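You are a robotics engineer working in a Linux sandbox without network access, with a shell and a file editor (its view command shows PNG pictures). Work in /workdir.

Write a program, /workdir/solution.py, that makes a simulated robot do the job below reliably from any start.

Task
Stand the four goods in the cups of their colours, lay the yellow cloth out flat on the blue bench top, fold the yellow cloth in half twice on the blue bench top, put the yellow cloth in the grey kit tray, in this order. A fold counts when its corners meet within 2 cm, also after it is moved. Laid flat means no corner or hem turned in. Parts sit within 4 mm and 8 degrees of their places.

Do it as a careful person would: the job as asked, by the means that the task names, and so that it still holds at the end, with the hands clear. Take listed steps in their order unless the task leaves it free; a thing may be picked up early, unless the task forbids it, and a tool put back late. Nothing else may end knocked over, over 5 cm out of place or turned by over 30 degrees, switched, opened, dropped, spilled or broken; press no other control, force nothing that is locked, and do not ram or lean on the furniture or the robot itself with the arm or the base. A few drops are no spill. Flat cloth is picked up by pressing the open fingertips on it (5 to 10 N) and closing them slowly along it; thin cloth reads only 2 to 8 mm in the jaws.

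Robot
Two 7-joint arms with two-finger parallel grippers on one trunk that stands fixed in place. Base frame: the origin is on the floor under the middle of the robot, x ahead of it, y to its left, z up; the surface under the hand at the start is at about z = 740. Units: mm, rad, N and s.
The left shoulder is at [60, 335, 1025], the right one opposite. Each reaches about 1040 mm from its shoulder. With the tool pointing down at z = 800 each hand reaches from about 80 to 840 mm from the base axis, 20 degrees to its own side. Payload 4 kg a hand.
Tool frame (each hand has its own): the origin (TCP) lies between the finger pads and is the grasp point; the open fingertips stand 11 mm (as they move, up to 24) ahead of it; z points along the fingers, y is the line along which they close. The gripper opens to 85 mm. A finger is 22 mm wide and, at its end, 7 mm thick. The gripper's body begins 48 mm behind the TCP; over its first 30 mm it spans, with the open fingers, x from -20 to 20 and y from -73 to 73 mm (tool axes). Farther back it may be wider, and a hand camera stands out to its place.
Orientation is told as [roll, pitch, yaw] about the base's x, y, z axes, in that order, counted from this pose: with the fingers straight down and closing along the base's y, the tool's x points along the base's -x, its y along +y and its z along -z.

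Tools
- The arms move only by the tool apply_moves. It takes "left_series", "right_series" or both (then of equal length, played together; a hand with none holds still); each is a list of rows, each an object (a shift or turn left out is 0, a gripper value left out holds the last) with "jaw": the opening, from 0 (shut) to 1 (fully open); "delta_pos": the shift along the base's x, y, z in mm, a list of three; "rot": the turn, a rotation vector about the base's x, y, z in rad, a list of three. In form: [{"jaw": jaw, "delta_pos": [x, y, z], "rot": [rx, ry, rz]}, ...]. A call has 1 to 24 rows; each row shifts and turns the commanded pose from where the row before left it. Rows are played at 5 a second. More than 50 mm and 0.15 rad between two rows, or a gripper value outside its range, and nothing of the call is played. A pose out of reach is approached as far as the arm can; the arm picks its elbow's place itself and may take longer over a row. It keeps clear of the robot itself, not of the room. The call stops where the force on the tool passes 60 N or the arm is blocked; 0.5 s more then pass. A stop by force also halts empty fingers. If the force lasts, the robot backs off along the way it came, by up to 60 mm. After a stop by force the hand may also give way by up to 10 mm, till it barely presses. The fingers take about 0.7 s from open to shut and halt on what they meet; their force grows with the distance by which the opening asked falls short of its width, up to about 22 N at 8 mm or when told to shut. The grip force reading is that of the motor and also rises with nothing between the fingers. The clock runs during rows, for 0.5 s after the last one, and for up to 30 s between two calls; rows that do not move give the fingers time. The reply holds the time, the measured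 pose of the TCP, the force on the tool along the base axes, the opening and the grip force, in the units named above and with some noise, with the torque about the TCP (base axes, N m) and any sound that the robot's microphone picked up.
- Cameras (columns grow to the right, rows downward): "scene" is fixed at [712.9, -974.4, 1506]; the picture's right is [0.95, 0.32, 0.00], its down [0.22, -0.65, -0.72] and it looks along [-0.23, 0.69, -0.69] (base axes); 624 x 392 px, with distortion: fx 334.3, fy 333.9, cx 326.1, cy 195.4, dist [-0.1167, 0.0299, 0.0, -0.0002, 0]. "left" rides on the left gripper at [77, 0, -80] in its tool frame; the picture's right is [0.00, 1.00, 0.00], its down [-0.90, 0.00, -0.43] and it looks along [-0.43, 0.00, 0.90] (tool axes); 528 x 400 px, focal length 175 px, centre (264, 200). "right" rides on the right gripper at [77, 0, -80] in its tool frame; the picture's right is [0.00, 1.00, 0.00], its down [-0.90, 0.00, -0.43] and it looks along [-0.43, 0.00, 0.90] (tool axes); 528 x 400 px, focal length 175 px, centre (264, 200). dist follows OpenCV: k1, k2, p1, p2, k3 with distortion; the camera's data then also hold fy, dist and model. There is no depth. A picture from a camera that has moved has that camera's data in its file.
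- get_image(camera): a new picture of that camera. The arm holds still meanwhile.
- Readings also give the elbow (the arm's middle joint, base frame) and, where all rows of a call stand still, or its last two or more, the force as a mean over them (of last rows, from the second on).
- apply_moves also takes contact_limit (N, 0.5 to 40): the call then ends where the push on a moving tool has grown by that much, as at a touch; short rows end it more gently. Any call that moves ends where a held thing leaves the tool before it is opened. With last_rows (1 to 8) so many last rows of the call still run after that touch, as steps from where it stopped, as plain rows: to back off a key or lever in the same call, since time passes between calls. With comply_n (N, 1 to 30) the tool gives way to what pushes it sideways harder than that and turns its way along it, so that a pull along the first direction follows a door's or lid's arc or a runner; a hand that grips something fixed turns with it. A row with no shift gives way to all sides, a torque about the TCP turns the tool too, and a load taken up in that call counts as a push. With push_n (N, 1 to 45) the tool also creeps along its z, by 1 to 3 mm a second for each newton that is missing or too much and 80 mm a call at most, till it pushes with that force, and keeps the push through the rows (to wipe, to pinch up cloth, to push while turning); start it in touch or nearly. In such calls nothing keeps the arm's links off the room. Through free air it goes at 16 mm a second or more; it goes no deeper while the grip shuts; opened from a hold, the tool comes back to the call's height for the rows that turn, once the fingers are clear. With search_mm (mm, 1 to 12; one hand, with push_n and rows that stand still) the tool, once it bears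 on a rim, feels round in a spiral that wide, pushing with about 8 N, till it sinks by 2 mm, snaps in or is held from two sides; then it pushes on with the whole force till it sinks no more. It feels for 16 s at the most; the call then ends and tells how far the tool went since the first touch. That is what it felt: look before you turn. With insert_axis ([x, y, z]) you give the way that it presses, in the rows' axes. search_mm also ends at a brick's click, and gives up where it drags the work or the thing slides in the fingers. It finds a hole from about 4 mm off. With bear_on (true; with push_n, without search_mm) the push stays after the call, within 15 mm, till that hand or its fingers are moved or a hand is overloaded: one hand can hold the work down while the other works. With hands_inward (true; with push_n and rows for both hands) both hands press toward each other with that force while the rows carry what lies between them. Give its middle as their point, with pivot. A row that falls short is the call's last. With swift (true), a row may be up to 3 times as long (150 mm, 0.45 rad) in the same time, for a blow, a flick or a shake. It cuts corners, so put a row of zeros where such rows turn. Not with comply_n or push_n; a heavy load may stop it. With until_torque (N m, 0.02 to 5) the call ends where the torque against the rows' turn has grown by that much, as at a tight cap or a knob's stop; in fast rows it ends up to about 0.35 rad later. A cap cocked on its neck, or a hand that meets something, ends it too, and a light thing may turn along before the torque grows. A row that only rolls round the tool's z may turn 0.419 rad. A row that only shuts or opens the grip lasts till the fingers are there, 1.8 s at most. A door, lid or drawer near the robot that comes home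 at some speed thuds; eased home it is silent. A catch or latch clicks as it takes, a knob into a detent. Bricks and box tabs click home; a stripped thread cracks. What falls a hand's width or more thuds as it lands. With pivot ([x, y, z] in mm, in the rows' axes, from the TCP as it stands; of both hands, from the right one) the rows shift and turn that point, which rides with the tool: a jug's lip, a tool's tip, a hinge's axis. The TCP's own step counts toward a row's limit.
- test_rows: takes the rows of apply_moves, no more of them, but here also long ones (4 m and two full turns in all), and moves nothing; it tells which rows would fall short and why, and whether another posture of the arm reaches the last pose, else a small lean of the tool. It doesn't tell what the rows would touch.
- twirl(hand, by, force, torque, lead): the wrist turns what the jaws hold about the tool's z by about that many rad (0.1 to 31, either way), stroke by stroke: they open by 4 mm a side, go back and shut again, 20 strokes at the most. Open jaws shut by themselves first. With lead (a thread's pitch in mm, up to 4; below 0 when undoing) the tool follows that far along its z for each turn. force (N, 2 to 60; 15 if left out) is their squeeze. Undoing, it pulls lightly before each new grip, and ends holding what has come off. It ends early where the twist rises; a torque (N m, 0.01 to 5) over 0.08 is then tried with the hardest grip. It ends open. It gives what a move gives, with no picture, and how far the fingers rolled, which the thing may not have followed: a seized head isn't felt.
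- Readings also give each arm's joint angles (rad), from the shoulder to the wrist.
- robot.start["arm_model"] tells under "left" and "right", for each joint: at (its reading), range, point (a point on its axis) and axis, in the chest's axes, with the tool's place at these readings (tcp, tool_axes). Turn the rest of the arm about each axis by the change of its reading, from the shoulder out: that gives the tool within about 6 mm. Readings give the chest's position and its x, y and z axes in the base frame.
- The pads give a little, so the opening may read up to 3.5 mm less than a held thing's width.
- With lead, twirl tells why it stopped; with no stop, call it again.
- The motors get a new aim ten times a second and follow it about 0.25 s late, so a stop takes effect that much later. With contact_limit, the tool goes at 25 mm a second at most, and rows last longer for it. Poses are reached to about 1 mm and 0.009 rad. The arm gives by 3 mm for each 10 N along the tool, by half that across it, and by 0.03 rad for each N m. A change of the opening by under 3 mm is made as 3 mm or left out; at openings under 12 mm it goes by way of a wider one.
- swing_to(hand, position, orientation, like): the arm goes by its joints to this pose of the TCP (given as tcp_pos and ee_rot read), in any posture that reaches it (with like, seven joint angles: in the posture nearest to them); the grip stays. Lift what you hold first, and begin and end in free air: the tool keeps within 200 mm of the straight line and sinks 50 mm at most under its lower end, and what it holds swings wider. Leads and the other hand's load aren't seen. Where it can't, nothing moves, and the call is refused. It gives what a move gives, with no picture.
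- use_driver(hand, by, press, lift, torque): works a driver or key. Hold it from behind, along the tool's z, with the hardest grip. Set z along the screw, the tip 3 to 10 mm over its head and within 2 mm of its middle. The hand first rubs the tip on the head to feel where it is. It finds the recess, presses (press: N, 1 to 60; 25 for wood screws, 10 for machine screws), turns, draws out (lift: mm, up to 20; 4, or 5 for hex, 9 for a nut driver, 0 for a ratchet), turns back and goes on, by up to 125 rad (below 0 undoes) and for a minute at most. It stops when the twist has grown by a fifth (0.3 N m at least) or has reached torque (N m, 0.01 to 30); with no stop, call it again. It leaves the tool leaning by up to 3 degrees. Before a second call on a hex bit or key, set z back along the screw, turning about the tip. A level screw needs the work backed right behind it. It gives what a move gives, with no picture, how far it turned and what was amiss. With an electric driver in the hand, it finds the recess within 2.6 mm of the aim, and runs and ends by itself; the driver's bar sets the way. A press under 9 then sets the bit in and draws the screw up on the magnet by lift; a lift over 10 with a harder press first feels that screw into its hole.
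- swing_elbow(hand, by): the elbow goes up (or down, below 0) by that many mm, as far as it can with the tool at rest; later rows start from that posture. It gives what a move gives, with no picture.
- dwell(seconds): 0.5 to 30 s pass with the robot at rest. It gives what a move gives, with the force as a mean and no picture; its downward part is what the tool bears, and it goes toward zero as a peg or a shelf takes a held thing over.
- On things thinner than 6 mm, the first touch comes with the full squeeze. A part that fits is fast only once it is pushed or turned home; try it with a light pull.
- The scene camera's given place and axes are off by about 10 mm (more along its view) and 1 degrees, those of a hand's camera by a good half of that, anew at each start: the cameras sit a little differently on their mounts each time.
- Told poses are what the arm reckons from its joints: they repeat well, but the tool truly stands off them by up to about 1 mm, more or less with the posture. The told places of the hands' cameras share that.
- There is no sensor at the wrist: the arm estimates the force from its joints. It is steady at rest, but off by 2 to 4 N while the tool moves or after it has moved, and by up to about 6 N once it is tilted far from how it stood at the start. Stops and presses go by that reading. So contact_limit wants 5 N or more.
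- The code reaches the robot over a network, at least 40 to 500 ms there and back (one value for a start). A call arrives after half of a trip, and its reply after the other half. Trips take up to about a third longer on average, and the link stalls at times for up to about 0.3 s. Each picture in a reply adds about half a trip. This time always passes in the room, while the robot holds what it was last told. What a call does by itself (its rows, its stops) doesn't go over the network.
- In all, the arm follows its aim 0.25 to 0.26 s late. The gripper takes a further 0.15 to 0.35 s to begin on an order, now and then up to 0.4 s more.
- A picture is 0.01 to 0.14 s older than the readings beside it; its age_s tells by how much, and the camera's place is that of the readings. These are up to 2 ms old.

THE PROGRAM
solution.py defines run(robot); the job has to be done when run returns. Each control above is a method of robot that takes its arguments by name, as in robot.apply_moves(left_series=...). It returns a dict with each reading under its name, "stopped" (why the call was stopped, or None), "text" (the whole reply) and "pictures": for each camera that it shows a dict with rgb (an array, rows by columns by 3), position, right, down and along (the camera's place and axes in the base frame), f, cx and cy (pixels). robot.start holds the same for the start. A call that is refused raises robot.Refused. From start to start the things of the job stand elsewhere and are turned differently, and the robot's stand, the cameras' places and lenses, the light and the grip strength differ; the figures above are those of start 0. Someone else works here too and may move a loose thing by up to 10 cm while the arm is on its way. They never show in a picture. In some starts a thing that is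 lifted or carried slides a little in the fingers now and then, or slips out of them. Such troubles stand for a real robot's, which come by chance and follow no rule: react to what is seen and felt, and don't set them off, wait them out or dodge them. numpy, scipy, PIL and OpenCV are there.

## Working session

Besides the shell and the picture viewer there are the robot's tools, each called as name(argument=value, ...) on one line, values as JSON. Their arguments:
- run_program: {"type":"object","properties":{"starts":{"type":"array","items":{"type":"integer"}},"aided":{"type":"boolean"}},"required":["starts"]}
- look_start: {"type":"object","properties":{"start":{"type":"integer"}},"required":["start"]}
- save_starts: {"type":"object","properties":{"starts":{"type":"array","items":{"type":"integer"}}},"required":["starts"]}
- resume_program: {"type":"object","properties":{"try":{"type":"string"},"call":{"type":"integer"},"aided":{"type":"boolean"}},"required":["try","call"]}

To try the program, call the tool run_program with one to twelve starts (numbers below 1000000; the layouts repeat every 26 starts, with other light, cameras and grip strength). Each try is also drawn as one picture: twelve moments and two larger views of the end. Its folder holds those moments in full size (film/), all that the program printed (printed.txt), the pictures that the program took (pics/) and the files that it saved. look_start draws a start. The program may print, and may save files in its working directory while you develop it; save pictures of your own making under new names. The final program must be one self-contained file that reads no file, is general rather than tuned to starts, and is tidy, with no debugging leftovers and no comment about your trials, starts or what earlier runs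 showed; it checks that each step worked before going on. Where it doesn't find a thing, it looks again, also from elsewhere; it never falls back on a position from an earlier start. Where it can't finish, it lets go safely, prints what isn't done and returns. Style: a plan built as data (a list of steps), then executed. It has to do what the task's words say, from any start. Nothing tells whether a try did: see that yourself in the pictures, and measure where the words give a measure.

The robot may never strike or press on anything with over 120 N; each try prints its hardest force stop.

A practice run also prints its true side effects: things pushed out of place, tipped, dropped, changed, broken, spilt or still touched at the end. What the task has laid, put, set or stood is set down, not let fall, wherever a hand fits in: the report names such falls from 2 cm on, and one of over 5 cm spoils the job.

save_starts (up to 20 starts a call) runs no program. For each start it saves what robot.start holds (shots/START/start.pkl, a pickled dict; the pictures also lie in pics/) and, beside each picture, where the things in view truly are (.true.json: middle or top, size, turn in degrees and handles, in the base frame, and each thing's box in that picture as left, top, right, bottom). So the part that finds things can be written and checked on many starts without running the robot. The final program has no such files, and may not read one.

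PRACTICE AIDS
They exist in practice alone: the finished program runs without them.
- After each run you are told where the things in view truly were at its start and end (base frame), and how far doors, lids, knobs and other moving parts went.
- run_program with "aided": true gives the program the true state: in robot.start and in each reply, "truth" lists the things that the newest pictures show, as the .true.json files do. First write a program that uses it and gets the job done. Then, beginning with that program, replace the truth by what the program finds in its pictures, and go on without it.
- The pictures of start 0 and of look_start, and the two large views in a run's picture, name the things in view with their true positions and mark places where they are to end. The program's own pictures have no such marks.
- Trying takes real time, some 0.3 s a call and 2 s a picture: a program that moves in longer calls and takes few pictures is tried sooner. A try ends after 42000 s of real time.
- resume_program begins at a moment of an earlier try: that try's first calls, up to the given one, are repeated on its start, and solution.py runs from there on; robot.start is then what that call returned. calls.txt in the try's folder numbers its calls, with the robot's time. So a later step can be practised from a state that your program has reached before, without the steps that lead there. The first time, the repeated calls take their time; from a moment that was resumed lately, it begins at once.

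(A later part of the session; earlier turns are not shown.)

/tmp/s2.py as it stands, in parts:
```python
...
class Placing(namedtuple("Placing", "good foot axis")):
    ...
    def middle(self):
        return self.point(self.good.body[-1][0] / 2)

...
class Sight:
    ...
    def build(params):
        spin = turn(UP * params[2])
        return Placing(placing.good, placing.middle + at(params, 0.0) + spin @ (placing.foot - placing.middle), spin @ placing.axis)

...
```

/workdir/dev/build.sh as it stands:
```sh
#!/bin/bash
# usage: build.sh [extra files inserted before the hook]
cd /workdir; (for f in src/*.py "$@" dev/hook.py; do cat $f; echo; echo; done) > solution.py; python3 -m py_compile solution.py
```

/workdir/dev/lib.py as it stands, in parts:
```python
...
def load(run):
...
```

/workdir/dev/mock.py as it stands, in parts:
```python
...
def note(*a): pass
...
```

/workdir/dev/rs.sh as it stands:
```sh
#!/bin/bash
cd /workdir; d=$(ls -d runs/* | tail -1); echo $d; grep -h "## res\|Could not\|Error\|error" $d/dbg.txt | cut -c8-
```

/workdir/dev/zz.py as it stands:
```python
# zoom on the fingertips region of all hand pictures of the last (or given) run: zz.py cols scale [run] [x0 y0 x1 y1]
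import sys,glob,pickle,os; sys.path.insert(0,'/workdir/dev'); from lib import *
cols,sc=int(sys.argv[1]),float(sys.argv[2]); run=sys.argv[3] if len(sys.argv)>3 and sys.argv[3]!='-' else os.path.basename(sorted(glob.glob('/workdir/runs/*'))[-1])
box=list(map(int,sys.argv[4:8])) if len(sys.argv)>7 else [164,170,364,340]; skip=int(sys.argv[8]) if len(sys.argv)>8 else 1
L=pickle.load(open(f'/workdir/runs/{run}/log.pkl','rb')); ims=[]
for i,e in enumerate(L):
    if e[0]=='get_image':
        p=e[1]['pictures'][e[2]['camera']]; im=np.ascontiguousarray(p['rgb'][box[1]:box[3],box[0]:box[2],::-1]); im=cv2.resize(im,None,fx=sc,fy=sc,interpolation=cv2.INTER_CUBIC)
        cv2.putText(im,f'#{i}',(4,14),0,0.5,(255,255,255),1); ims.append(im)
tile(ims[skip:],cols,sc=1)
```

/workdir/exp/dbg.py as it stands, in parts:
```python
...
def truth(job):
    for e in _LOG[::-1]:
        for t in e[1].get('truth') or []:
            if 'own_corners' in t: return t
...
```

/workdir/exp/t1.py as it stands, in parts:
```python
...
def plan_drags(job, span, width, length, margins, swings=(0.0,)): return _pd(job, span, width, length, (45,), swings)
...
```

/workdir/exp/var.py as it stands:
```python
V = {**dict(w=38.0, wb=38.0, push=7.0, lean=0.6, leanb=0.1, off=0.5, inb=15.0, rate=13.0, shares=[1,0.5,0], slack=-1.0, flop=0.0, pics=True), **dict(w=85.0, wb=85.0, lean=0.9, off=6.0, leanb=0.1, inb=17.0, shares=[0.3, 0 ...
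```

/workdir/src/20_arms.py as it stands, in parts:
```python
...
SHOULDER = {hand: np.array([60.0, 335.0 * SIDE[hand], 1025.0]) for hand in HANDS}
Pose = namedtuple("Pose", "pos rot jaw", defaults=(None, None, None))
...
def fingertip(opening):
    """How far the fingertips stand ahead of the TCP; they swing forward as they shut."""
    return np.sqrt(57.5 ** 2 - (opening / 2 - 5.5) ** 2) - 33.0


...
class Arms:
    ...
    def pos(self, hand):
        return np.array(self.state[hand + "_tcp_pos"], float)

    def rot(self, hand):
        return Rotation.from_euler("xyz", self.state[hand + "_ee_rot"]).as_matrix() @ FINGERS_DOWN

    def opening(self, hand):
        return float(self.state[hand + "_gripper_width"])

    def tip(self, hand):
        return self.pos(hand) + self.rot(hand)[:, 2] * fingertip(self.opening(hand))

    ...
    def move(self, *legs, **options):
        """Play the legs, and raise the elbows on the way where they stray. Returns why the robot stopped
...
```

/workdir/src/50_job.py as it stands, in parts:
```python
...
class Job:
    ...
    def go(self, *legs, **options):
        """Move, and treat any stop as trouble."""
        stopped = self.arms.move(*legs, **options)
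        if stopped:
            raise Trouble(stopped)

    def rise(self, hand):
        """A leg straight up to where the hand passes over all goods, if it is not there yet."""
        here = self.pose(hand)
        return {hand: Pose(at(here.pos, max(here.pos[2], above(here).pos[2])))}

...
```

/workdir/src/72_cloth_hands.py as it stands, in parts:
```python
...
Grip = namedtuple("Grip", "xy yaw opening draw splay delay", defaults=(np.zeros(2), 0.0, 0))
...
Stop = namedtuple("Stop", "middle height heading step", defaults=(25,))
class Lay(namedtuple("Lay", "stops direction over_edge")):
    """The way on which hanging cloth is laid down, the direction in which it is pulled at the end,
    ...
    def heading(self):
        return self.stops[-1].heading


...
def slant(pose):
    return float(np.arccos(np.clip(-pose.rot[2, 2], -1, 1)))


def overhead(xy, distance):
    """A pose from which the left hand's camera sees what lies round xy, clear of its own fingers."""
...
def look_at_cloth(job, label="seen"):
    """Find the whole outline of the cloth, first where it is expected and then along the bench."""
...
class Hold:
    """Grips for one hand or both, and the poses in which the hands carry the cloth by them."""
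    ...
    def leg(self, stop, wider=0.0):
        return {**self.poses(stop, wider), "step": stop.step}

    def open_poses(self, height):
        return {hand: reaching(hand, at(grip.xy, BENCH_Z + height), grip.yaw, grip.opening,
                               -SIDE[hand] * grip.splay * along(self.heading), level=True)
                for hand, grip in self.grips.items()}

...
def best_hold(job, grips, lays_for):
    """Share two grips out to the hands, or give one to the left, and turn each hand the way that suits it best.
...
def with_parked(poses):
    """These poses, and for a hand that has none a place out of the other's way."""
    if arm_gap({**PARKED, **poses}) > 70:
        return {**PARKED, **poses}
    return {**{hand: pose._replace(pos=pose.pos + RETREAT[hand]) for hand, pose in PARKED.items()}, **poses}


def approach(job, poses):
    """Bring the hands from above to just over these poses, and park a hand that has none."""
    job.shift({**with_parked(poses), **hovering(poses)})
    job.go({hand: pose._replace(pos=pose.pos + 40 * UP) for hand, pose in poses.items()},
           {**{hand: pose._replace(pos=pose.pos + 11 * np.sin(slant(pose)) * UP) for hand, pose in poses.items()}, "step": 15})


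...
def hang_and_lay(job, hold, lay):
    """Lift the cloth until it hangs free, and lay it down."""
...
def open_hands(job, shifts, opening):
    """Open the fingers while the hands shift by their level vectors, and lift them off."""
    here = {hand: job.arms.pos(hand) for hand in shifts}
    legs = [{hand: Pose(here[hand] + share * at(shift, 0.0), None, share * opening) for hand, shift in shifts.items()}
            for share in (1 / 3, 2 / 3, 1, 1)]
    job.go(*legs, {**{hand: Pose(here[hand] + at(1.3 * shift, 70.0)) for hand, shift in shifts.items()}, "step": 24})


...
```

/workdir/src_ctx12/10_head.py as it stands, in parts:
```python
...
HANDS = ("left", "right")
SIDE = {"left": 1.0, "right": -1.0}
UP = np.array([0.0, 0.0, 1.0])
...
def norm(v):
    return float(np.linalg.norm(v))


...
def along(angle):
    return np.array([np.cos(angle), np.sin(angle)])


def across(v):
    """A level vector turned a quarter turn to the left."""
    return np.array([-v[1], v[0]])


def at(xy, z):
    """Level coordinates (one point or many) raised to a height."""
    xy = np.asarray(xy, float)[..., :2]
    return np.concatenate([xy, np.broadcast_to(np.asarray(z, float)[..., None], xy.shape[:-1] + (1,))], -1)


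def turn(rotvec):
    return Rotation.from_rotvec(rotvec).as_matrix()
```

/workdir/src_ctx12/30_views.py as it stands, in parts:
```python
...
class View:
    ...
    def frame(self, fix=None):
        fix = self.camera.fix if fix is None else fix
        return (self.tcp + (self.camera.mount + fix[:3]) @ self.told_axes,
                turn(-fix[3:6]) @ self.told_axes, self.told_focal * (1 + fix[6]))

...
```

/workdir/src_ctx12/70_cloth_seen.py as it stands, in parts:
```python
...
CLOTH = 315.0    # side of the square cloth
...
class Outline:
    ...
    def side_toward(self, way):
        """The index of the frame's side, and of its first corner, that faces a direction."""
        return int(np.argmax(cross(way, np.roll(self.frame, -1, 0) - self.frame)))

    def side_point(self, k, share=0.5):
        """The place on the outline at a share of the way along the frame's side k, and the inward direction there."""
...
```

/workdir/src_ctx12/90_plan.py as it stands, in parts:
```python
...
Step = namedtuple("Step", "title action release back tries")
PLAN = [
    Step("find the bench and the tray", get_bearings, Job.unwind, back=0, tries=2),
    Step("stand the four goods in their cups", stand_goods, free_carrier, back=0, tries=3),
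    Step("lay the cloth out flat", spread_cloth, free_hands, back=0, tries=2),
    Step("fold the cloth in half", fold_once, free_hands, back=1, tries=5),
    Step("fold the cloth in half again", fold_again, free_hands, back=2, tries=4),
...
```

resume_program(try="055_start103", call=192, aided=true)

```text
start 103: the program ran to its end; ended at 426 s after 19 calls; force stops 0; side effects: none; picture: runs/068_start103/film.png
truly, at the start (base frame, mm): teal spray bottle middle [426.0, -55.0, 794.0], turned -140.0 degrees; orange keyboard brush middle [329.0, -99.0, 779.0], turned 132.0 degrees; red air blower middle [557.0, -50.0, 796.0], turned -161.0 degrees; purple swab tube middle [594.0, -117.0, 786.0], turned -71.0 degrees; yellow cloth middle [474.0, 126.0, 760.0], its own corners [[427.0, 109.0, 741.0], [503.0, 40.0, 741.0], [518.0, 88.0, 787.0], [533.0, 276.0, 743.0]], 26% lying open; blue bench top top [505.0, -5.0, 740.0], turned -90.0 degrees; grey kit tray top [379.0, -295.0, 744.0], turned -90.0 degrees; grey kit tray middle [415.0, -295.0, 755.0], turned -90.0 degrees
truly, at the end (base frame, mm): teal spray bottle middle [522.0, -216.0, 798.0], turned -163.0 degrees; orange keyboard brush middle [521.0, -267.0, 783.0], turned 98.0 degrees; red air blower middle [521.0, -321.0, 800.0], turned 171.0 degrees; purple swab tube middle [522.0, -377.0, 790.0], turned -133.0 degrees; yellow cloth middle [314.0, 0.0, 746.0], its own corners [[242.0, 84.0, 741.0], [261.0, 72.0, 741.0], [237.0, 66.0, 741.0], [240.0, 82.0, 741.0]], 26% lying open; grey kit tray top [379.0, -295.0, 744.0], turned -90.0 degrees; grey kit tray middle [415.0, -295.0, 755.0], turned -90.0 degrees; red scrap tray middle [485.0, -770.0, 754.0], turned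 -90.0 degrees
```

```bash
cd /workdir; dev/rs.sh
```

```text
runs/068_start103
pre 154 157 156 155 y   4   5   5   5 edge -14.33 move -5.27 left
0.30 jaw 24.80 25.20 drawn  25  24  25  26 tip 15.51 top 775.00
0 jaw 5.90 4.90 drawn  34  30  35  36 tip 15.06 top 778.00
hang 120 140 119 109 y   7  -1  20  27 jaw 4.50 4.90 err 49 call 13
laid 100 123 119 117 y  15  11  26  28 jaw 4.50 4.90 err 23 call 15
free x  -0  24  21  19 y   0  -6  10  12 z   1   1   1   1 err 25 call 20
```

```bash
cd /workdir; python3 dev/zz.py 3 1.9 - 144 120 384 340 1; grep -v "^##" runs/068_start103/dbg.txt | cut -c1-170 | sed -n 5,24p
```

```text
4 t391.6 mv6  l[441, 81, 777] w85.0 F[2, 0, -1] e274 r[462, -55, 774] w85.0 F[0, -1, 1] e-170 
5 t392.8 mv2  l[441, 81, 777] w85.0 F[1, 0, -1] e274 r[462, -55, 774] w85.0 F[0, -1, 1] e-170 
6 get_image {'camera': 'left'}
7 t394.2 mv1  l[441, 85, 760] w85.0 F[2, -1, 0] e276 r[463, -55, 758] w85.0 F[-1, 0, 1] e-166 
8 t399.2 mv7 {'push_n': 7.0} l[442, 80, 765] w24.8 F[0, 0, 11] e278 r[463, -54, 766] w25.2 F[0, -1, 6] e-167 
9 get_image {'camera': 'left'}
10 t407.3 mv5 {'push_n': 7.0} l[441, 81, 765] w5.9 F[-1, -2, 10] e279 r[463, -55, 767] w4.9 F[0, -2, 8] e-167 
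11 get_image {'camera': 'left'}
12 t411.6 mv15  l[200, 77, 890] w4.5 F[2, -1, 0] e272 r[187, -61, 905] w4.9 F[0, 0, 1] e-280 
13 get_image {'camera': 'left'}
14 t415.5 mv13  l[361, 75, 768] w4.5 F[-3, 2, 5] e288 r[361, -59, 775] w4.9 F[-1, -1, 2] e-178 
15 get_image {'camera': 'left'}
16 t419.6 mv7  l[360, 76, 836] w30.1 F[0, 1, -1] e294 r[361, -60, 845] w30.4 F[-2, -1, 2] e-207 
17 t420.8 mv2  l[360, 126, 885] w30.1 F[0, -1, -1] e326 r[361, -110, 895] w30.4 F[-2, 1, 1] e-256 
18 t425.1 mv17  l[251, 0, 860] w85.0 F[0, 1, -1] e168 r[460, -450, 951] w85.0 F[0, -1, 1] e-385 
19 get_image {'camera': 'left'}
wall 274 cpu 1
```

View /workdir/view/a.png

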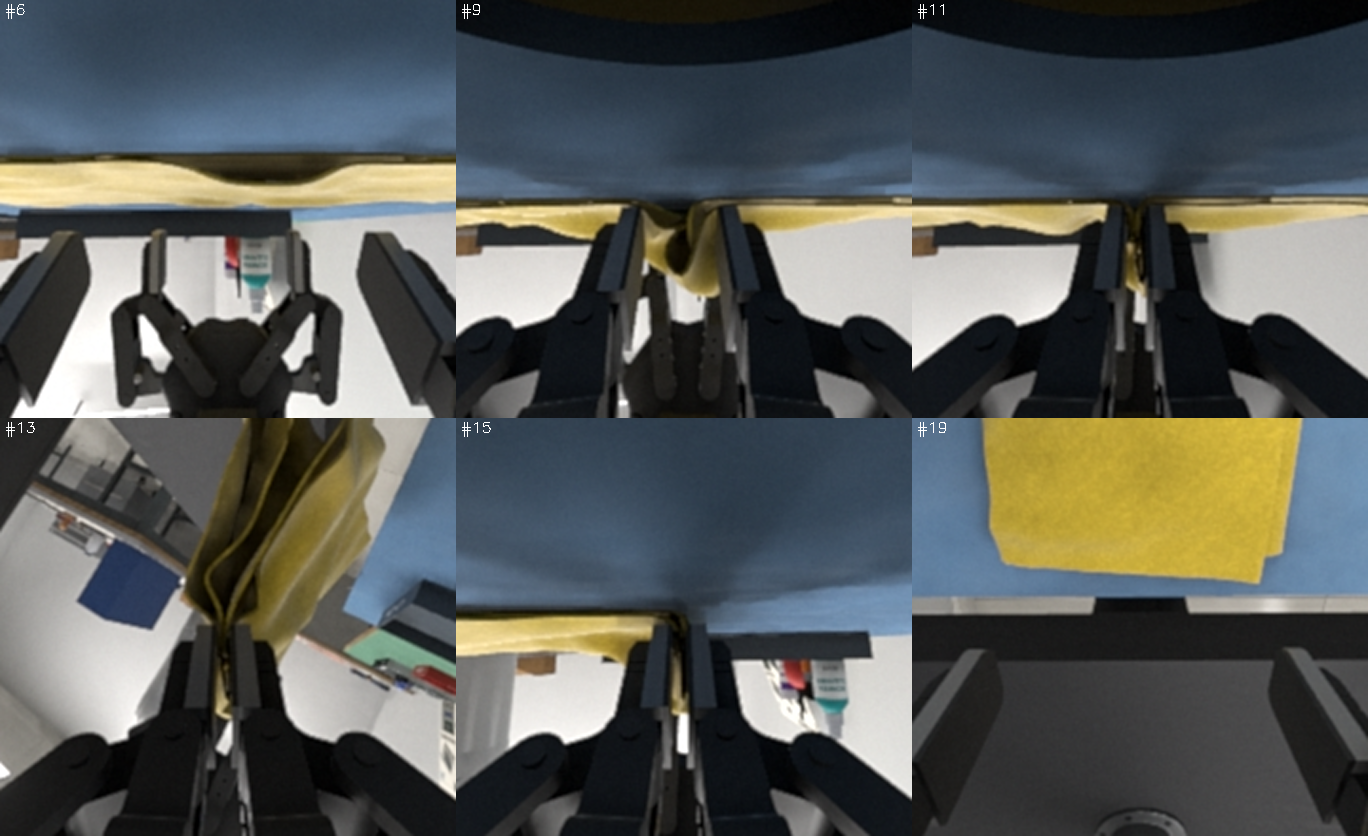

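```bash
cd /workdir
python3 dev/story.py 055 | cut -c1-260; cat dev/t64.py | head -30
```

```text
start100 t218-1363  S27 T37 L42 E53 T33 L51 E87 w96 w98 g98 b98 g98{2,-2,3} U76 E95 w99{1,2,1,3} foldMISS!!the_fingers_missed_the_cl92 w<442>100{-1,2,2,3} F[5,6] F[30] S[40] -!!again.28 T29 T45 L57 E93{3,-1} g96 b96 g97{-5} U74 E95 w<437>99{3,3,-3,4} F[12,59] 
start101 t172-1397  start!it_slid_in_the_fingers21 T44 L45 E68 E70 E87 w92 w<426>98{4,1,2,2} F[7,12] F[50] S[48] -!!the_folds_have_shifted.28 T21 T19 T22 T33 L49 E68 E66 E80 E78 T32 T43 L50 E51 L48 E46 T33 T34 length!stopped_in_row_4_(righ26 T34 L51 E86 w93 w9
start102 t147-1377  S21 T28 L31 E42 T29 L35 E41 L63 E90 w97 w97{4,-2,6} g<437>98{4,2} F[3,8] F[28] S[25] -!!again.27 T44 L57 E83 w93 w92 w97 w98{2,2,-2} g99 b99{8} g99{8} U76 E98 w99{3,4,4,6} g<431>99{5} F[6,12] F[29] S[36] -!!again.28 T21 T32 T27 T33 T40 leng
start103 t160-1384  S27 T42 L59 E70 E94 w99{2,-0,2,9} g<444>100{2} F[2,7] F[19] S[19] -!!again.27 T32 T33 L24 edgeMISS24 E33 T37 T43 L40 E40 L43 T25 T25 T44 L42 E46 L45 E83 D92 w96 w98{3,-2} g97 b98{16} g98{14,2} U76 E94 w98{1} g99 b99 g99{11,1,2} U76 E96 w98{
start104 t253-1384  start!stopped_in_row_21_(rig23 T45 L51 E97 g99{10} b99{9} g99{9,-0,0,3} U76 edgeMISS75 E96 w99{5,6} g99{2,9} g99{6} b<431>100{4,1} F[6,14] F[26] S[15] -!!again.27 T19 T28 T46 lengthMISS45 L33 E80 w90 w90 w91 w91 D95 w98{5} g98{5,4,1,-1} fol
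start105 t248-1386  S24 T33 L42 E46 T35 L48 E78 edgeMISS77 E66 E74 T45 T45 lengthMISS45 L44 E83 E91 w98 g99{6} b<439>99{4,3,1,4} F[4,7] F[59] S[53] -!!the_folds_have_shifted.29 T32 L41 E68 T49 L56 E74 L46 E71 T40 T32 L49 E79 w84 E82 w86
start106 t205-1398  start!stopped_in_row_3_(righ20 T32 L39 E56 L49 E88 w<434>98{3,2,-3,2} F[2,8] F[20] S[35] -!!again.27 T22 T41 L49 E82 w85 D95 w97 w<441>99{3,0,1,1} F[6,11] F[31] S[29] -!!again.27 T21 T37 L39 E40 L43 E74 w74 E91 w97{0,1,-1} g97 b97{6} g97{11
start107 t280-1357  start!stopped_in_row_3_(righ24 T41 L62 E83 L54 E80 T46 L54 E77 w80 D76 w80 E94 w98{2,4,2,11} g99{10} b99{11} g99{10} U78 E95 w100{10} g100{10} b100{10} g100{10,4,2,-1} U76 E97 w99{1,3,2,10} g99{9} b99{9} g99{9} U77 E92 w99{3} g99{10} b99{9}
start108 t214-1391  start!stopped_in_row_12_(rig22 T29 L33 E54 L48 E63 E89 w91 w90 w98 g98 b100{4,9} g100{9} b100{9} g100{10,6} g100{4,2} U78 E96 w100{9} g<440>100{3,2,0,4} F[6,13] F[29] S[30] -!!again.28 T20 T15 T17 T36 L32 E29 L31 E34 T41 T38 L48 E78 E92 w95
start109 t195-1395  start!stopped_in_row_5_(righ20 T38 L61 E83 L58 E86 E87 w90 w90 w94 w96{4,6} g96{4,-0,1} w97 w97 w99{1} g99 b99 g99{1,4} E89 w90 w92{1,2,10} g92{10} b91{11} g91{11,1} U69 E89 w92 w92 w92{2,3,2,1} w92 w92 w92 w91{1,3,1,2} E89 w91 w91 w91 w91 
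start114 t299-1350  start!it_slid_in_the_fingers!stopped_in_row_3_(righ22 T33 L49 E49 L48 E46 T47 L52 E59 E91 w99{6} g<435>99{3,3,3,1} F[4,11] F[23] S[24] -!!again.26 T30 L31 T30 L30 E22 L22 E27 T40 T37 L50 E89 D91 w97 w<439>98{2,3,0,0} F[18,35]
start116 t175-1387  S23 T34 L60 E83 w39 L43 E60 E79 w84 D72 E93 w98{2,8} g97{7} b<424>98{5,4,3} F[8,12] F[71] -!!the_fold_is_uneven.27 T25 T17 T32 L61 E85 w98{5,7} g97 b96{4} g<424>98{3,3} F[7,8] F[110] -!!the_fold_is_uneven.27 T32 L49 E50 L40 E85 w94 w99{2,2,
# fold 2 by drag: corner positions relative to the open-side hand, hanging and laid
import sys,re; sys.path.insert(0,'/workdir/dev'); from lib import *
def folds2(pat):
  for d in sorted(glob.glob(f'/workdir/runs/{pat}')):
    run=os.path.basename(d); txt=open(d+'/dbg.txt').read().split('\n'); L=None; var={}
    for k,l in enumerate(txt):
        if l.startswith('## var'): var=eval(l[7:],{'np':np})
        m=re.match(r"## hold (\d+) (\{.*?\}) span (\S+) .* fold slack",l)
        if m and float(m[3])<200:
            L=L or pickle.load(open(d+'/log.pkl','rb')); ev={}; H=[]
            for l2 in txt[k+1:k+45]:
                m2=re.match(r'## (hanging|folded) call (\d+) (\[\[.*?\]\])',l2)
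                if m2: H.append((int(m2[2]),np.array(eval(m2[3]),float)))
                if l2.startswith('    pinched'): ev['jaws']=l2[12:]
                if m2 and m2[1]=='folded': break
            if len(H)==3: yield run,int(m[1]),eval(m[2],{'np':np}),var,ev,H,L
def tip(r,h):
    R=Rotation.from_euler('xyz',r[h+'_ee_rot']).as_matrix()@FINGERS_DOWN; return np.array(r[h+'_tcp_pos'])+R[:,2]*fingertip(r[h+'_gripper_width'])
def corners(L,i):
    for e in L[i::-1]:
        t=thing(e[1].get('truth'),'cloth','own_corners')
        if t: return np.array(t['own_corners'])
if __name__=='__main__':
  for run,i,grips,var,ev,H,L in folds2(sys.argv[1]+'_start*'):
    c0=corners(L,i); g={h:np.array(v[:2]) for h,v in grips.items()}; oh=min(HANDS,key=lambda h:norm(c0[:,:2].mean(0)-g[h]))
    hd=heading(g['left']-g['right']); fwd=-across(along(hd)); side=(c0[:,:2]-g[oh])@fwd
    order=sorted(range(4),key=lambda k:(side[k]<0,c0[k,2]*(1 if side[k]<0 else -1)))  # bottom outer, bottom inner, top inner, top outer
    s=f"{run[-3:]} #{i} p{var.get('push2',0):.0f} {oh[0]} {ev['jaws']:24s} pre {np.abs((c0[:,:2]-g[oh])@fwd)[order].round().astype(int)}"
    for n,(j,c) in enumerate(H[:2]):
        t=tip(L[j][1],oh); rel=c[order]-t
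```

```bash
cd /workdir; for s in 106 102; do grep -n "^## \(hold\|folded\|turned\|Done\|seen\)" runs/055_start$s/dbg.txt | grep -m1 -A9 "Done: lay" | cut -c1-215; python3 -c "
import pickle;j=pickle.load(open('runs/055_start$s/job.pkl','rb'));print(j['bench'],j['tray'])"; done
```

```text
308:## Done: lay the cloth out flat.
310:## hold 207 {'left': [530.9, 171.5, -1.69, 38.0], 'right': [496.8, -114.0, 4.59, 38.0]} span 287.59 lay [485.41   0.  ] [ 1. -0.] 218 fold slack 0.00 drag
323:## folded call 216 [[351, 159, 743], [351, 154, 749], [346, -160, 742], [347, -159, 741]] [8, 314, 2, 318, 319, 313] open 0.50 top 751.00
325:## Done: fold the cloth in half.
336:## turned call 225 [[709, 77, 743], [706, 76, 750], [396, 67, 742], [397, 66, 741]] [8, 310, 2, 312, 313, 309] open 0.50 top 750.00
338:## hold 225 {'left': [548.3, 50.5, -1.51, 58.0], 'right': [555.4, -63.6, 1.63, 58.0]} span 114.37 lay [475.41   0.  ] [ 1. -0.] 208 fold slack 0.00 drag
352:## folded call 235 [[334, 70, 744], [350, 76, 741], [346, 80, 747], [332, 70, 746]] [17, 8, 17, 3, 16, 20] open 0.27 top 762.00
354:## Done: fold the cloth in half again.
372:## turned call 251 [[538, 46, 745], [545, 31, 741], [552, 28, 746], [538, 48, 746]] [17, 9, 24, 2, 23, 19] open 0.27 top 762.00
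376:## hold 253 {'right': [484.3, -110.3, 0.1, 52.0]} span 0.00 lay [ 479.65 -296.37] [ 0.01 -1.  ] 0 stow slack 0.00 land
(np.float64(316.9095398592521), np.float64(894.3487197497323), np.float64(-556.3767345252401), np.float64(543.0343685860281)) (np.float64(515.3764193663187), np.float64(-296.3404130668566), np.float64(0.0051098557559613855))
332:## Done: lay the cloth out flat.
334:## hold 212 {'left': [410.4, 261.3, -1.3, 38.0], 'right': [488.2, -16.4, 4.99, 38.0]} span 288.36 lay [384.8   0. ] [ 1. -0.] 197 fold slack 0.00 drag
347:## folded call 221 [[245, -162, 742], [248, 151, 743], [250, 158, 741], [244, -159, 741]] [313, 8, 317, 3, 320, 310] open 0.50 top 749.00
349:## Done: fold the cloth in half.
358:## turned call 228 [[294, 69, 742], [598, 86, 743], [605, 85, 741], [296, 70, 741]] [304, 7, 309, 2, 311, 302] open 0.50 top 756.00
360:## hold 228 {'left': [447.8, 54.5, -1.49, 58.0], 'right': [457.0, -59.1, 1.65, 58.0]} span 113.97 lay [374.8   0. ] [ 1. -0.] 187 fold slack 0.00 drag
374:## folded call 238 [[245, 81, 743], [252, 61, 742], [238, 54, 743], [247, 79, 741]] [21, 16, 27, 3, 28, 19] open 0.26 top 773.00
376:## Done: fold the cloth in half again.
390:## turned call 250 [[455, 33, 744], [435, 25, 742], [428, 39, 742], [453, 31, 741]] [22, 16, 26, 4, 28, 19] open 0.26 top 772.00
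394:## hold 252 {'right': [382.9, -116.2, 0.12, 52.0]} span 0.00 lay [ 378.89 -296.17] [ 0. -1.] 0 stow slack 0.00 land
(np.float64(216.30254421298426), np.float64(793.2288149913927), np.float64(-555.9291081783923), np.float64(542.2814412408497)) (np.float64(414.91802255525585), np.float64(-295.8424826001402), np.float64(-0.0010119025557935141))
```

```bash
cd /workdir; python3 dev/mkstate.py 055_start106; cat > exp/p4.py <<'E'
# fold 2 with a neck clamp at the open side
_EXTRA = dict(cloth_place=np.array(V['place']), missed_folds=0, crease=np.array([0.0, -1.0]), load=None, upset=set(), overhang=False)
def tc(job): return np.array(truth(job)['own_corners'], float)
def I(x): return ' '.join('%3.0f' % v for v in x)
def second(job):
    arms = job.arms; grips = []
    for way, inset, splay, w in ((-job.crease, V['off'] + 11 * np.cos(V['lean']), V['lean'], V['w']), (job.crease, V['inb'], V['leanb'], V['wb'])):
        point, inward = job.cloth.side_point(job.cloth.side_toward(way))
        grips.append(Grip(point + inset * inward, heading(inward), w, splay=splay))
    hold, lay, comfort = best_hold(job, grips, lambda hold: plan_drags(job, hold.span, CLOTH / 2, 150.0, (V['margin'],)))
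    c = tc(job); fwd = -across(along(hold.heading)); side = (c[:, :2] - hold.middle) @ fwd
    order = sorted(range(4), key=lambda k: (side[k] < 0, c[k, 2] * (1 if side[k] < 0 else -1)))
    c0 = c[order]; oh = min(HANDS, key=lambda h: norm(c0[:, :2].mean(0) - hold.grips[h].xy)); ch = HANDS[oh == 'left']; inward = -SIDE[oh] * along(hold.heading)
    approach(job, hold.open_poses(22)); job.go({**{h: Pose() for h in HANDS}, 'rows': 2}); view = job.look(oh)
    edge = -(V['off'] + 11 * np.cos(V['lean']))
    note('res comfort', comfort, 'pre', I(np.abs((c0[:, :2] - hold.grips[oh].xy) @ fwd)), 'y', I((c0[:, :2] - hold.grips[oh].xy) @ inward - edge), oh)
    hold = Hold({**hold.grips, oh: hold.grips[oh]._replace(xy=hold.grips[oh].xy - 3 * np.tan(V['lean']) * inward - V['allow'] * fwd)})
    job.go({h: p._replace(pos=p.pos + 11 * np.sin(slant(p)) * UP) for h, p in hold.open_poses(5).items()})
    def tell(label):
        s = (tc(job)[order][:, :2] - c0[:, :2]) @ fwd
        note('res', label, 'jaw', arms.opening(oh), arms.opening(ch), 'drawn', I(s * [-1, -1, 1, 1]), 'y', I((tc(job)[order][:, :2] - c0[:, :2]) @ inward), 'tip', (arms.tip(oh)[:2] - hold.grips[oh].xy) @ inward, arms.tip(oh)[2] - 740, 'top', truth(job)['top_z'])
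        if V['pics']: job.look(oh)
    mid = {oh: V['mid'], ch: V['midb']}; rise = {oh: V['rise'], ch: V['riseb']}
    rows = max(int(np.ceil((V['w'] - V['mid']) / V['rate'])), 1)
    arms.move(*({h: Pose(None, None, g.opening + (mid[h] - g.opening) * min((k + 1) / rows, 1)) for h, g in hold.grips.items()} for k in range(rows + 2)), push_n=V['push'])
    tell('mid')
    if V['mid'] or V['midb']:
        tips = {h: arms.tip(h) for h in HANDS}; n = V['n']
        job.go(*({h: Pose(tips[h] + rise[h] * min((k + V['early']) / n, 1) * UP - arms.rot(h)[:, 2] * fingertip(mid[h] * max(1 - (k + 1) / n, 0)), None, mid[h] * max(1 - (k + 1) / n, 0)) for h in HANDS} for k in range(n + 3)))
        tell('shut')
    hold = Hold({hand: grip._replace(xy=job.arms.tip(hand)[:2]) for hand, grip in hold.grips.items()}); hold.slack = V['slack']
    lead = V['lead']; _poses = hold.poses; z0 = arms.tip(oh)[2] - arms.tip(ch)[2]
    def poses(stop, wider=0.0):
        P = _poses(stop, wider); late = stop in lay.stops[2:]; up = np.clip((stop.height - 30) / 40, 0, 1)
        shift = at(lead * (1 - up) * late * lay.direction, lead * up - z0)
        P[ch] = P[ch]._replace(pos=P[ch].pos + shift / 2); P[oh] = P[oh]._replace(pos=P[oh].pos - shift / 2)
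        if late and V['tilt']:
            R = turn(at(across(lay.direction), 0.0) * V['tilt'])
            P = {h: Pose(p.pos + (p.rot[:, 2] - (R @ p.rot)[:, 2]) * fingertip(0.0), R @ p.rot, p.jaw) for h, p in P.items()}
        return P
    hold.poses = poses
    def look(job, hold, label):
        c = tc(job)[order]; t = arms.tip(oh); rel = c - t; up = t[2] > 850
        note('res', 'hang' if up else 'laid', I(-rel[:, 2 if up else 0]), 'y', I(rel[:, 1] * SIDE[oh]), 'jaw', arms.opening('left'), arms.opening('right'), 'err %.0f' % max(norm(a - b) for a, b in itertools.combinations(c, 2)), 'call', len(_LOG))
        if V['pics']: job.look(oh)
    globals()['debug_look'] = look
    hang_and_lay(job, hold, lay)
    open_hands(job, {hand: V['flop'] * lay.direction for hand in HANDS}, 30.0)
    job.go({hand: Pose(job.arms.pos(hand) + at(SIDE[hand] * 50 * along(lay.heading), 50.0)) for hand in HANDS})
    job.cloth_place, job.crease = lay.end - 55 * lay.direction, lay.direction
    job.shift(with_parked({'left': overhead(job.cloth_place, 200)})); job.look('left'); c = tc(job)[order]; rel = c - c[0]
    note('res free x', I(-rel[:, 0]), 'y', I(rel[:, 1] * SIDE[oh]), 'z', I(c[:, 2] - 740), 'err %.0f' % max(norm(a - b) for a, b in itertools.combinations(c, 2)), 'top', truth(job)['top_z'], 'call', len(_LOG))
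def experiment(job):
    look_at_cloth(job); second(job)
PLAN[:] = [Step('exp', experiment, free_hands, 0, 1)]
E
cat > dev/vp4.sh <<'E'
#!/bin/bash
cd /workdir; echo "V = {**dict(place=[550.0, 0.0], w=85.0, wb=38.0, push=7.0, lean=0.9, leanb=0.1, off=6.0, inb=17.0, rate=13.0, mid=25.0, midb=12.0, rise=8.0, riseb=3.0, n=3, early=1, lead=12.0, tilt=0.0, allow=0.0, margin=20, slack=-1.0, flop=0.0, pics=True), **dict($1)}" > exp/var.py; dev/build.sh exp/dbg.py exp/state.py exp/var.py exp/p4.py $2
E
chmod +x dev/vp4.sh; dev/vp4.sh ""; echo built
```

```text
built
```

resume_program(try="055_start106", call=225, aided=true)

```text
start 106: the program ran to its end; ended at 442 s after 11 calls; force stops 0; side effects: ck cloth is still touched; picture: runs/069_start106/film.png
truly, at the start (base frame, mm): teal spray bottle middle [706.0, -3.0, 794.0], turned -160.0 degrees; orange keyboard brush middle [465.0, -101.0, 779.0], turned 68.0 degrees; red air blower middle [715.0, -242.0, 796.0], turned 25.0 degrees; purple swab tube middle [556.0, -35.0, 786.0], turned 19.0 degrees; yellow cloth middle [611.0, 158.0, 766.0], its own corners [[584.0, 125.0, 741.0], [682.0, 102.0, 741.0], [579.0, 91.0, 774.0], [604.0, 272.0, 742.0]], 19% lying open; blue bench top top [605.0, -5.0, 740.0], turned -90.0 degrees; grey kit tray top [479.0, -295.0, 744.0], turned -90.0 degrees; grey kit tray middle [515.0, -295.0, 755.0], turned -90.0 degrees
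truly, at the end (base frame, mm): teal spray bottle middle [622.0, -216.0, 798.0], turned 25.0 degrees; orange keyboard brush middle [622.0, -267.0, 783.0], turned 45.0 degrees; red air blower middle [622.0, -320.0, 800.0], turned -146.0 degrees; purple swab tube middle [621.0, -376.0, 790.0], turned -22.0 degrees; yellow cloth middle [557.0, -1.0, 745.0], its own corners [[677.0, 87.0, 743.0], [666.0, 87.0, 748.0], [434.0, 77.0, 743.0], [434.0, 76.0, 741.0]], 42% lying open; grey kit tray top [479.0, -295.0, 744.0], turned -90.0 degrees; grey kit tray middle [515.0, -295.0, 755.0], turned -90.0 degrees
CRASH
```

```bash
cd /workdir; dev/rs.sh; python3 dev/zz.py 3 1.9 - 144 120 384 340 1
```

```text
runs/069_start106
comfort 16.67 pre 156 159 153 154 y   9   8   1  -0 left
mid jaw 23.60 10.00 drawn  25  22  29  30 y  -5  -6  -4  -4 tip 15.33 10.30 top 777.00
shut jaw 5.60 3.60 drawn  39  31  38  39 y -13 -12  -8  -8 tip 14.33 10.41 top 778.00
ror: The truth value of an array with more than one element is ambiguous. Use a.any() or a.all()
```

View /workdir/view/a.png

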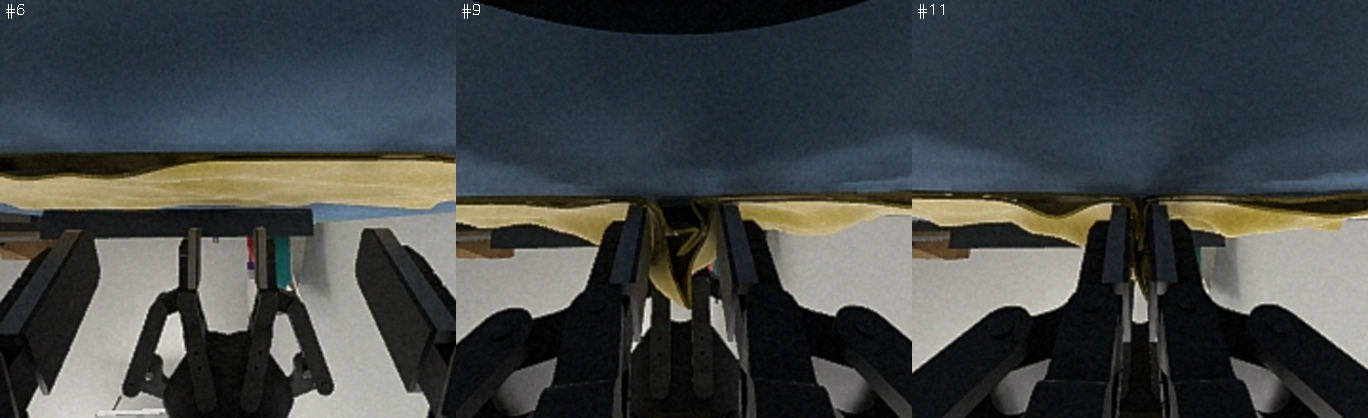

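```bash
cd /workdir; grep -v "^##" runs/069_start106/dbg.txt | cut -c1-170 | sed -n 8,12p; python3 - <<'E'
import pickle,numpy as np
L=pickle.load(open('runs/069_start106/log.pkl','rb'))
for i in (8,10):
    print([ (np.round(r['delta_pos'],1).tolist(), round(r.get('jaw',-1),2)) for r in L[i][2]['left_series']]); print(L[i][1]['text'][:300])
E
sed -i 's/late = stop in lay.stops\[2:\]/late = any(stop is s for s in lay.stops[2:])/' exp/p4.py
```

```text
8 t439.0 mv7 {'push_n': 7.0} l[553, 70, 765] w23.6 F[2, 0, 12] e338 r[560, -64, 767] w10.0 F[-2, -1, 8] e-184 
9 get_image {'camera': 'left'}
10 t441.2 mv6  l[551, 71, 766] w5.6 F[-1, -1, 2] e336 r[560, -64, 767] w3.6 F[-1, 2, 2] e-185 
11 get_image {'camera': 'left'}
Traceback (most recent call last):
[([0.0, 0.0, 0.0], 0.86), ([0.0, 0.0, 0.0], 0.72), ([0.0, 0.0, 0.0], 0.58), ([0.0, 0.0, 0.0], 0.44), ([0.0, 0.0, 0.0], 0.29), ([0.0, 0.0, 0.0], 0.29), ([0.0, 0.0, 0.0], 0.29)]
t: 439.0
left_tcp_pos: [553.3, 70.5, 765.1]
left_ee_rot: [0.018, -0.911, -1.523]
left_contact_force: [2.0, 0.1, 12.1]
left_mean force: [0.53, 1.05, 10.53]
left_torque: [-0.09, -0.06, 0.07]
left_gripper_width: 23.6
left_gripper_force: 2.3
left_joint angles: [-0.009, 1.021, -0.059, 1.735, -1.339, 0.88
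[([-0.0, 0.2, 2.8], 0.2), ([-0.0, 0.0, 2.7], 0.1), ([0.0, -0.2, 2.5], 0.0), ([0.0, 0.0, 0.0], 0.0), ([0.0, 0.0, 0.0], 0.0), ([0.0, 0.0, 0.0], 0.0)]
t: 441.2
left_tcp_pos: [550.6, 71.4, 765.6]
left_ee_rot: [-0.004, -0.9, -1.506]
left_contact_force: [-1.2, -1.2, 1.7]
left_mean force: [-1.1, -1.07, 1.98]
left_torque: [0.34, -0.11, 0.14]
left_gripper_width: 5.6
left_gripper_force: 4.6
left_joint angles: [-0.002, 1.012, -0.052, 1.738, -1.326, 0.887,
```

```bash
cd /workdir; dev/vp4.sh "rise=14.0, riseb=5.0"; echo built
```

```text
built
```

resume_program(try="055_start106", call=225, aided=true)

```text
start 106: the program ran to its end; ended at 460 s after 19 calls; force stops 0; side effects: none; picture: runs/070_start106/film.png
truly, at the start (base frame, mm): teal spray bottle middle [706.0, -3.0, 794.0], turned -160.0 degrees; orange keyboard brush middle [465.0, -101.0, 779.0], turned 68.0 degrees; red air blower middle [715.0, -242.0, 796.0], turned 25.0 degrees; purple swab tube middle [556.0, -35.0, 786.0], turned 19.0 degrees; yellow cloth middle [611.0, 158.0, 766.0], its own corners [[584.0, 125.0, 741.0], [682.0, 102.0, 741.0], [579.0, 91.0, 774.0], [604.0, 272.0, 742.0]], 19% lying open; blue bench top top [605.0, -5.0, 740.0], turned -90.0 degrees; grey kit tray top [479.0, -295.0, 744.0], turned -90.0 degrees; grey kit tray middle [515.0, -295.0, 755.0], turned -90.0 degrees
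truly, at the end (base frame, mm): teal spray bottle middle [622.0, -216.0, 798.0], turned 25.0 degrees; orange keyboard brush middle [622.0, -267.0, 783.0], turned 45.0 degrees; red air blower middle [622.0, -320.0, 800.0], turned -146.0 degrees; purple swab tube middle [621.0, -376.0, 790.0], turned -22.0 degrees; yellow cloth middle [426.0, 3.0, 745.0], its own corners [[346.0, 71.0, 745.0], [369.0, 80.0, 741.0], [361.0, 85.0, 742.0], [359.0, 84.0, 741.0]], 25% lying open; blue bench top top [605.0, -5.0, 740.0], turned -90.0 degrees; grey kit tray top [479.0, -295.0, 744.0], turned -90.0 degrees; grey kit tray middle [515.0, -295.0, 755.0], turned -90.0 degrees; red scrap tray middle [585.0, -770.0, 754.0], turned -90.0 degrees
```

```bash
cd /workdir; dev/rs.sh; python3 dev/zz.py 3 1.7 - 144 100 384 320 2
```

```text
runs/070_start106
comfort 16.67 pre 156 159 153 154 y   9   8   1  -1 left
mid jaw 23.60 10.40 drawn  26  24  29  30 y  -6  -6  -5  -5 tip 15.37 10.56 top 777.00
shut jaw 5.30 3.60 drawn  40  32  38  39 y -12 -11  -9  -9 tip 14.17 15.76 top 783.00
hang 122 143 122 114 y  25  21  30  34 jaw 5.30 3.60 err 44 call 13
laid 109 133 119 118 y  23  15  28  29 jaw 5.60 3.60 err 25 call 15
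free x  -0  23  10   8 y   0  -9   4   5 z   1   5   1   2 err 25 top 770.00 call 20
```

View /workdir/view/a.png

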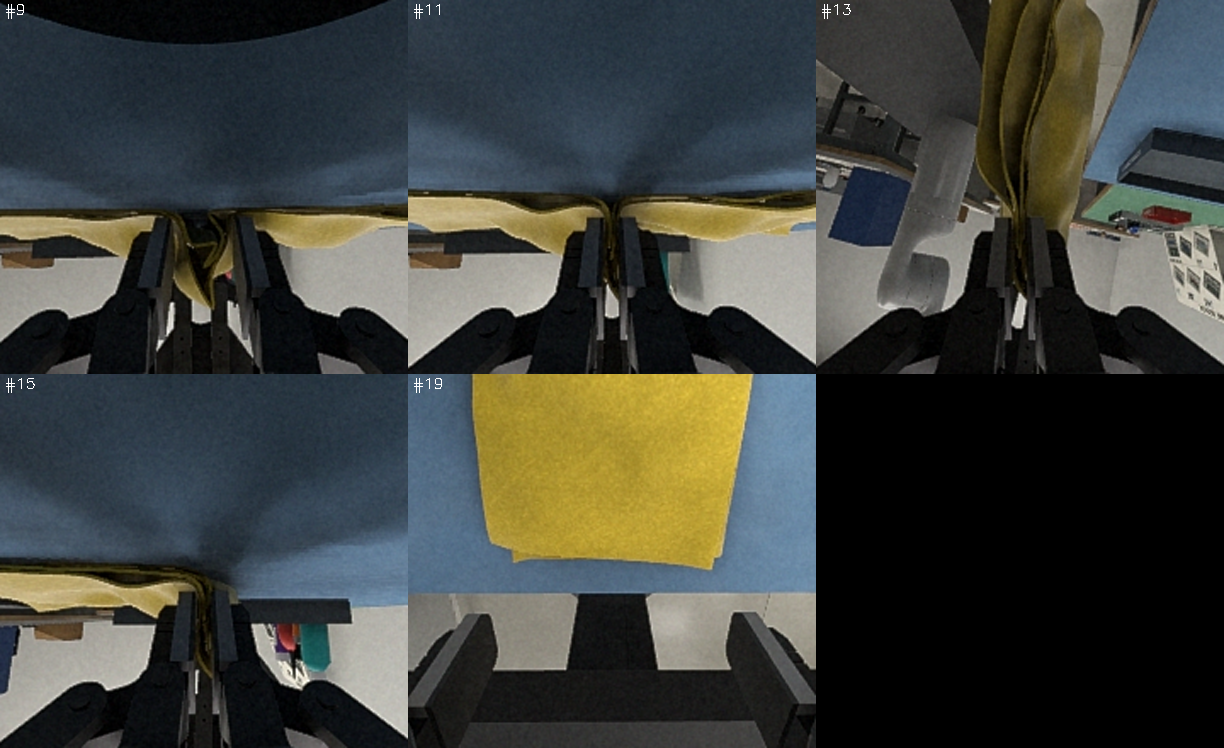

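```bash
cd /workdir
cat > exp/z1.py <<'E'
# fold 2 by the end: hang, drag the free half onto the bench, lay the held half back over it
_EXTRA = dict(cloth_place=np.array(V['place']), missed_folds=0, crease=np.array([0.0, -1.0]), load=None, upset=set(), overhang=False)
def tc(job): return np.array(truth(job)['own_corners'], float)
def I(x): return ' '.join('%3.0f' % v for v in x)
def second(job):
    arms, o, near, w = job.arms, job.cloth, job.bench.near, V['w']
    k = o.side_toward(along(np.pi)); grips = []
    a, b = o.frame[k], o.frame[(k + 1) % 4]
    open_first = (b - a) @ job.crease > 0
    for inset, splay, first in ((V['ino'], V['lean'], open_first), (V['inb'], V['leanb'], not open_first)):
        point, inward = o.side_point(k, inset / norm(b - a) if first else 1 - inset / norm(b - a))
        grips.append(Grip(point + (V['flap'] + w / 2) * inward, heading(inward) + np.pi / 2, w, w / 2 * inward, splay))
    held = V['flap'] + w; length = CLOTH - held; H = V['H']; y = 0.0
    far = near + V['margin'] + length - H + 45
    way = [(near - 50, length + 20, 40), (near - 50, H + 40, 25), (near + 20, H, 30), (far, H, 25)]
    lay = Lay([Stop(np.array([x, y]), h, np.pi / 2, step) for x, h, step in way] + [Stop(np.array([near + V['margin'] + held, y]), 12, np.pi / 2)], along(0.0), True)
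    hold, lay, comfort = best_hold(job, grips, lambda hold: [lay])
    c = tc(job); order = sorted(range(4), key=lambda k: (c[k, 0] < hold.middle[0] + 100, c[k, 2] * (1 if c[k, 0] < hold.middle[0] + 100 else -1)))
    c0 = c[order]; oh = min(HANDS, key=lambda h: norm(c0[2:, :2].mean(0) - hold.grips[h].xy)); ch = HANDS[oh == 'left']
    def tell(label, pic=True):
        c = tc(job)[order]; rel = c - arms.tip(oh)
        note('res %-8s' % label, 'x', I(rel[:, 0]), 'y', I(rel[:, 1]), 'z', I(c[:, 2] - 740 if label != 'hang' else rel[:, 2]), 'jaw', arms.opening(oh), arms.opening(ch), 'tip', I(arms.tip(oh) - [0, 0, 740]), 'err %.0f' % max(norm(a - b) for a, b in itertools.combinations(c, 2)), 'call', len(_LOG))
        if V['pics'] and pic: job.look(oh)
    note('res comfort', comfort, oh, 'corners', c0.round().tolist())
    approach(job, hold.open_poses(5)); job.go({**{h: Pose() for h in HANDS}, 'rows': 2}, push_n=V['push']); tell('touch', False)
    rows = int(np.ceil(w / V['rate']))
    arms.move(*({h: Pose(arms.pos(h) + min((r + 1) / rows, 1) * at(g.draw, 0.0), None, w * max(1 - (r + 1) / rows, 0)) for h, g in hold.grips.items()} for r in range(rows + 3)), push_n=V['push'])
    tell('shut')
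    hold = Hold({hand: grip._replace(xy=job.arms.tip(hand)[:2], draw=np.zeros(2)) for hand, grip in hold.grips.items()}); hold.slack = V['slack']
    first = lay.stops[0]; legs = [hold.leg(Stop(hold.middle, 27, hold.heading), -hold.slack)]
    for share in np.linspace(0, 1, 5)[1:]:
        legs.append(hold.leg(Stop(hold.middle + share ** 2 * (first.middle - hold.middle), 50 + (first.height - 50) * min(1.5 * share, 1), hold.heading + share * (first.heading - hold.heading), first.step)))
    job.go(*legs, {'rows': 4}); tell('hang')
    job.go(*map(hold.leg, lay.stops[1:4])); tell('dragged')
    free = tc(job)[order][:2, :2].mean(0); side = free[1] - (c0[2:, 1].mean() - hold.grips[oh].xy[1]) - SIDE[oh] * hold.span / 2
    end = np.array([free[0] + held - V['loss'], y + V['follow'] * (side - y)]); start = lay.stops[3].middle
    job.go(hold.leg(Stop(start + 0.45 * (end - start), 0.75 * H, np.pi / 2, 20))); tell('back')
    job.go(hold.leg(Stop(start + 0.85 * (end - start), 0.35 * H, np.pi / 2, 20)), hold.leg(Stop(end, 12, np.pi / 2, 12)), {}); tell('down')
    if V['press']: job.go({**{h: Pose() for h in HANDS}, 'rows': 2}, push_n=V['press'])
    here = {h: arms.pos(h) for h in HANDS}; wo = w + V['over']; rows = int(np.ceil(wo / 10))
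    def step(r):
        s = min((r + 1) / rows, 1); return {h: Pose(here[h] + [-s * wo / 2, 0, fingertip(s * wo) - fingertip(0.0)], None, s * wo) for h in HANDS}
    job.go(*map(step, range(rows + 2)), **({'push_n': V['press']} if V['press'] and V['keep'] else {})); tell('open')
    job.go({**{h: Pose(arms.pos(h) + 70 * UP) for h in HANDS}, 'step': 20}, {h: Pose(arms.pos(h) + [0, 50 * SIDE[h], 120]) for h in HANDS})
    job.cloth_place, job.crease = end + [20, 0], lay.direction
    job.shift(with_parked({'left': overhead(job.cloth_place, 220)})); job.look('left'); c = tc(job)[order]; rel = c - c[1]
    note('res free x', I(rel[:, 0]), 'y', I(rel[:, 1]), 'z', I(c[:, 2] - 740), 'err %.0f' % max(norm(a - b) for a, b in itertools.combinations(c, 2)), 'top', truth(job)['top_z'], 'call', len(_LOG))
def experiment(job):
    look_at_cloth(job); second(job)
PLAN[:] = [Step('exp', experiment, free_hands, 0, 1)]
E
cat > dev/vz.sh <<'E'
#!/bin/bash
cd /workdir; echo "V = {**dict(place=[550.0, 0.0], w=58.0, push=14.0, lean=0.0, leanb=0.33, ino=22.0, inb=17.0, flap=12.0, rate=10.0, H=100.0, margin=30.0, loss=4.0, follow=1.0, press=5.0, keep=False, over=0.0, slack=-1.0, pics=True), **dict($1)}" > exp/var.py; dev/build.sh exp/dbg.py exp/state.py exp/var.py exp/z1.py $2
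E
chmod +x dev/vz.sh; dev/vz.sh ""; echo built
```

```text
built
```

resume_program(try="055_start106", call=225, aided=true)

```text
start 106: the program ran to its end; ended at 460 s after 21 calls; force stops 0; side effects: none; picture: runs/071_start106/film.png
truly, at the start (base frame, mm): teal spray bottle middle [706.0, -3.0, 794.0], turned -160.0 degrees; orange keyboard brush middle [465.0, -101.0, 779.0], turned 68.0 degrees; red air blower middle [715.0, -242.0, 796.0], turned 25.0 degrees; purple swab tube middle [556.0, -35.0, 786.0], turned 19.0 degrees; yellow cloth middle [611.0, 158.0, 766.0], its own corners [[584.0, 125.0, 741.0], [682.0, 102.0, 741.0], [579.0, 91.0, 774.0], [604.0, 272.0, 742.0]], 19% lying open; blue bench top top [605.0, -5.0, 740.0], turned -90.0 degrees; grey kit tray top [479.0, -295.0, 744.0], turned -90.0 degrees; grey kit tray middle [515.0, -295.0, 755.0], turned -90.0 degrees
truly, at the end (base frame, mm): teal spray bottle middle [622.0, -216.0, 798.0], turned 25.0 degrees; orange keyboard brush middle [622.0, -267.0, 783.0], turned 45.0 degrees; red air blower middle [622.0, -320.0, 800.0], turned -146.0 degrees; purple swab tube middle [621.0, -376.0, 790.0], turned -22.0 degrees; yellow cloth middle [427.0, 13.0, 746.0], its own corners [[343.0, 82.0, 751.0], [350.0, 87.0, 741.0], [399.0, 87.0, 745.0], [414.0, 84.0, 744.0]], 25% lying open; blue bench top top [605.0, -5.0, 740.0], turned -90.0 degrees; grey kit tray top [479.0, -295.0, 744.0], turned -90.0 degrees; grey kit tray middle [515.0, -295.0, 755.0], turned -90.0 degrees; red scrap tray middle [585.0, -770.0, 754.0], turned -90.0 degrees
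```

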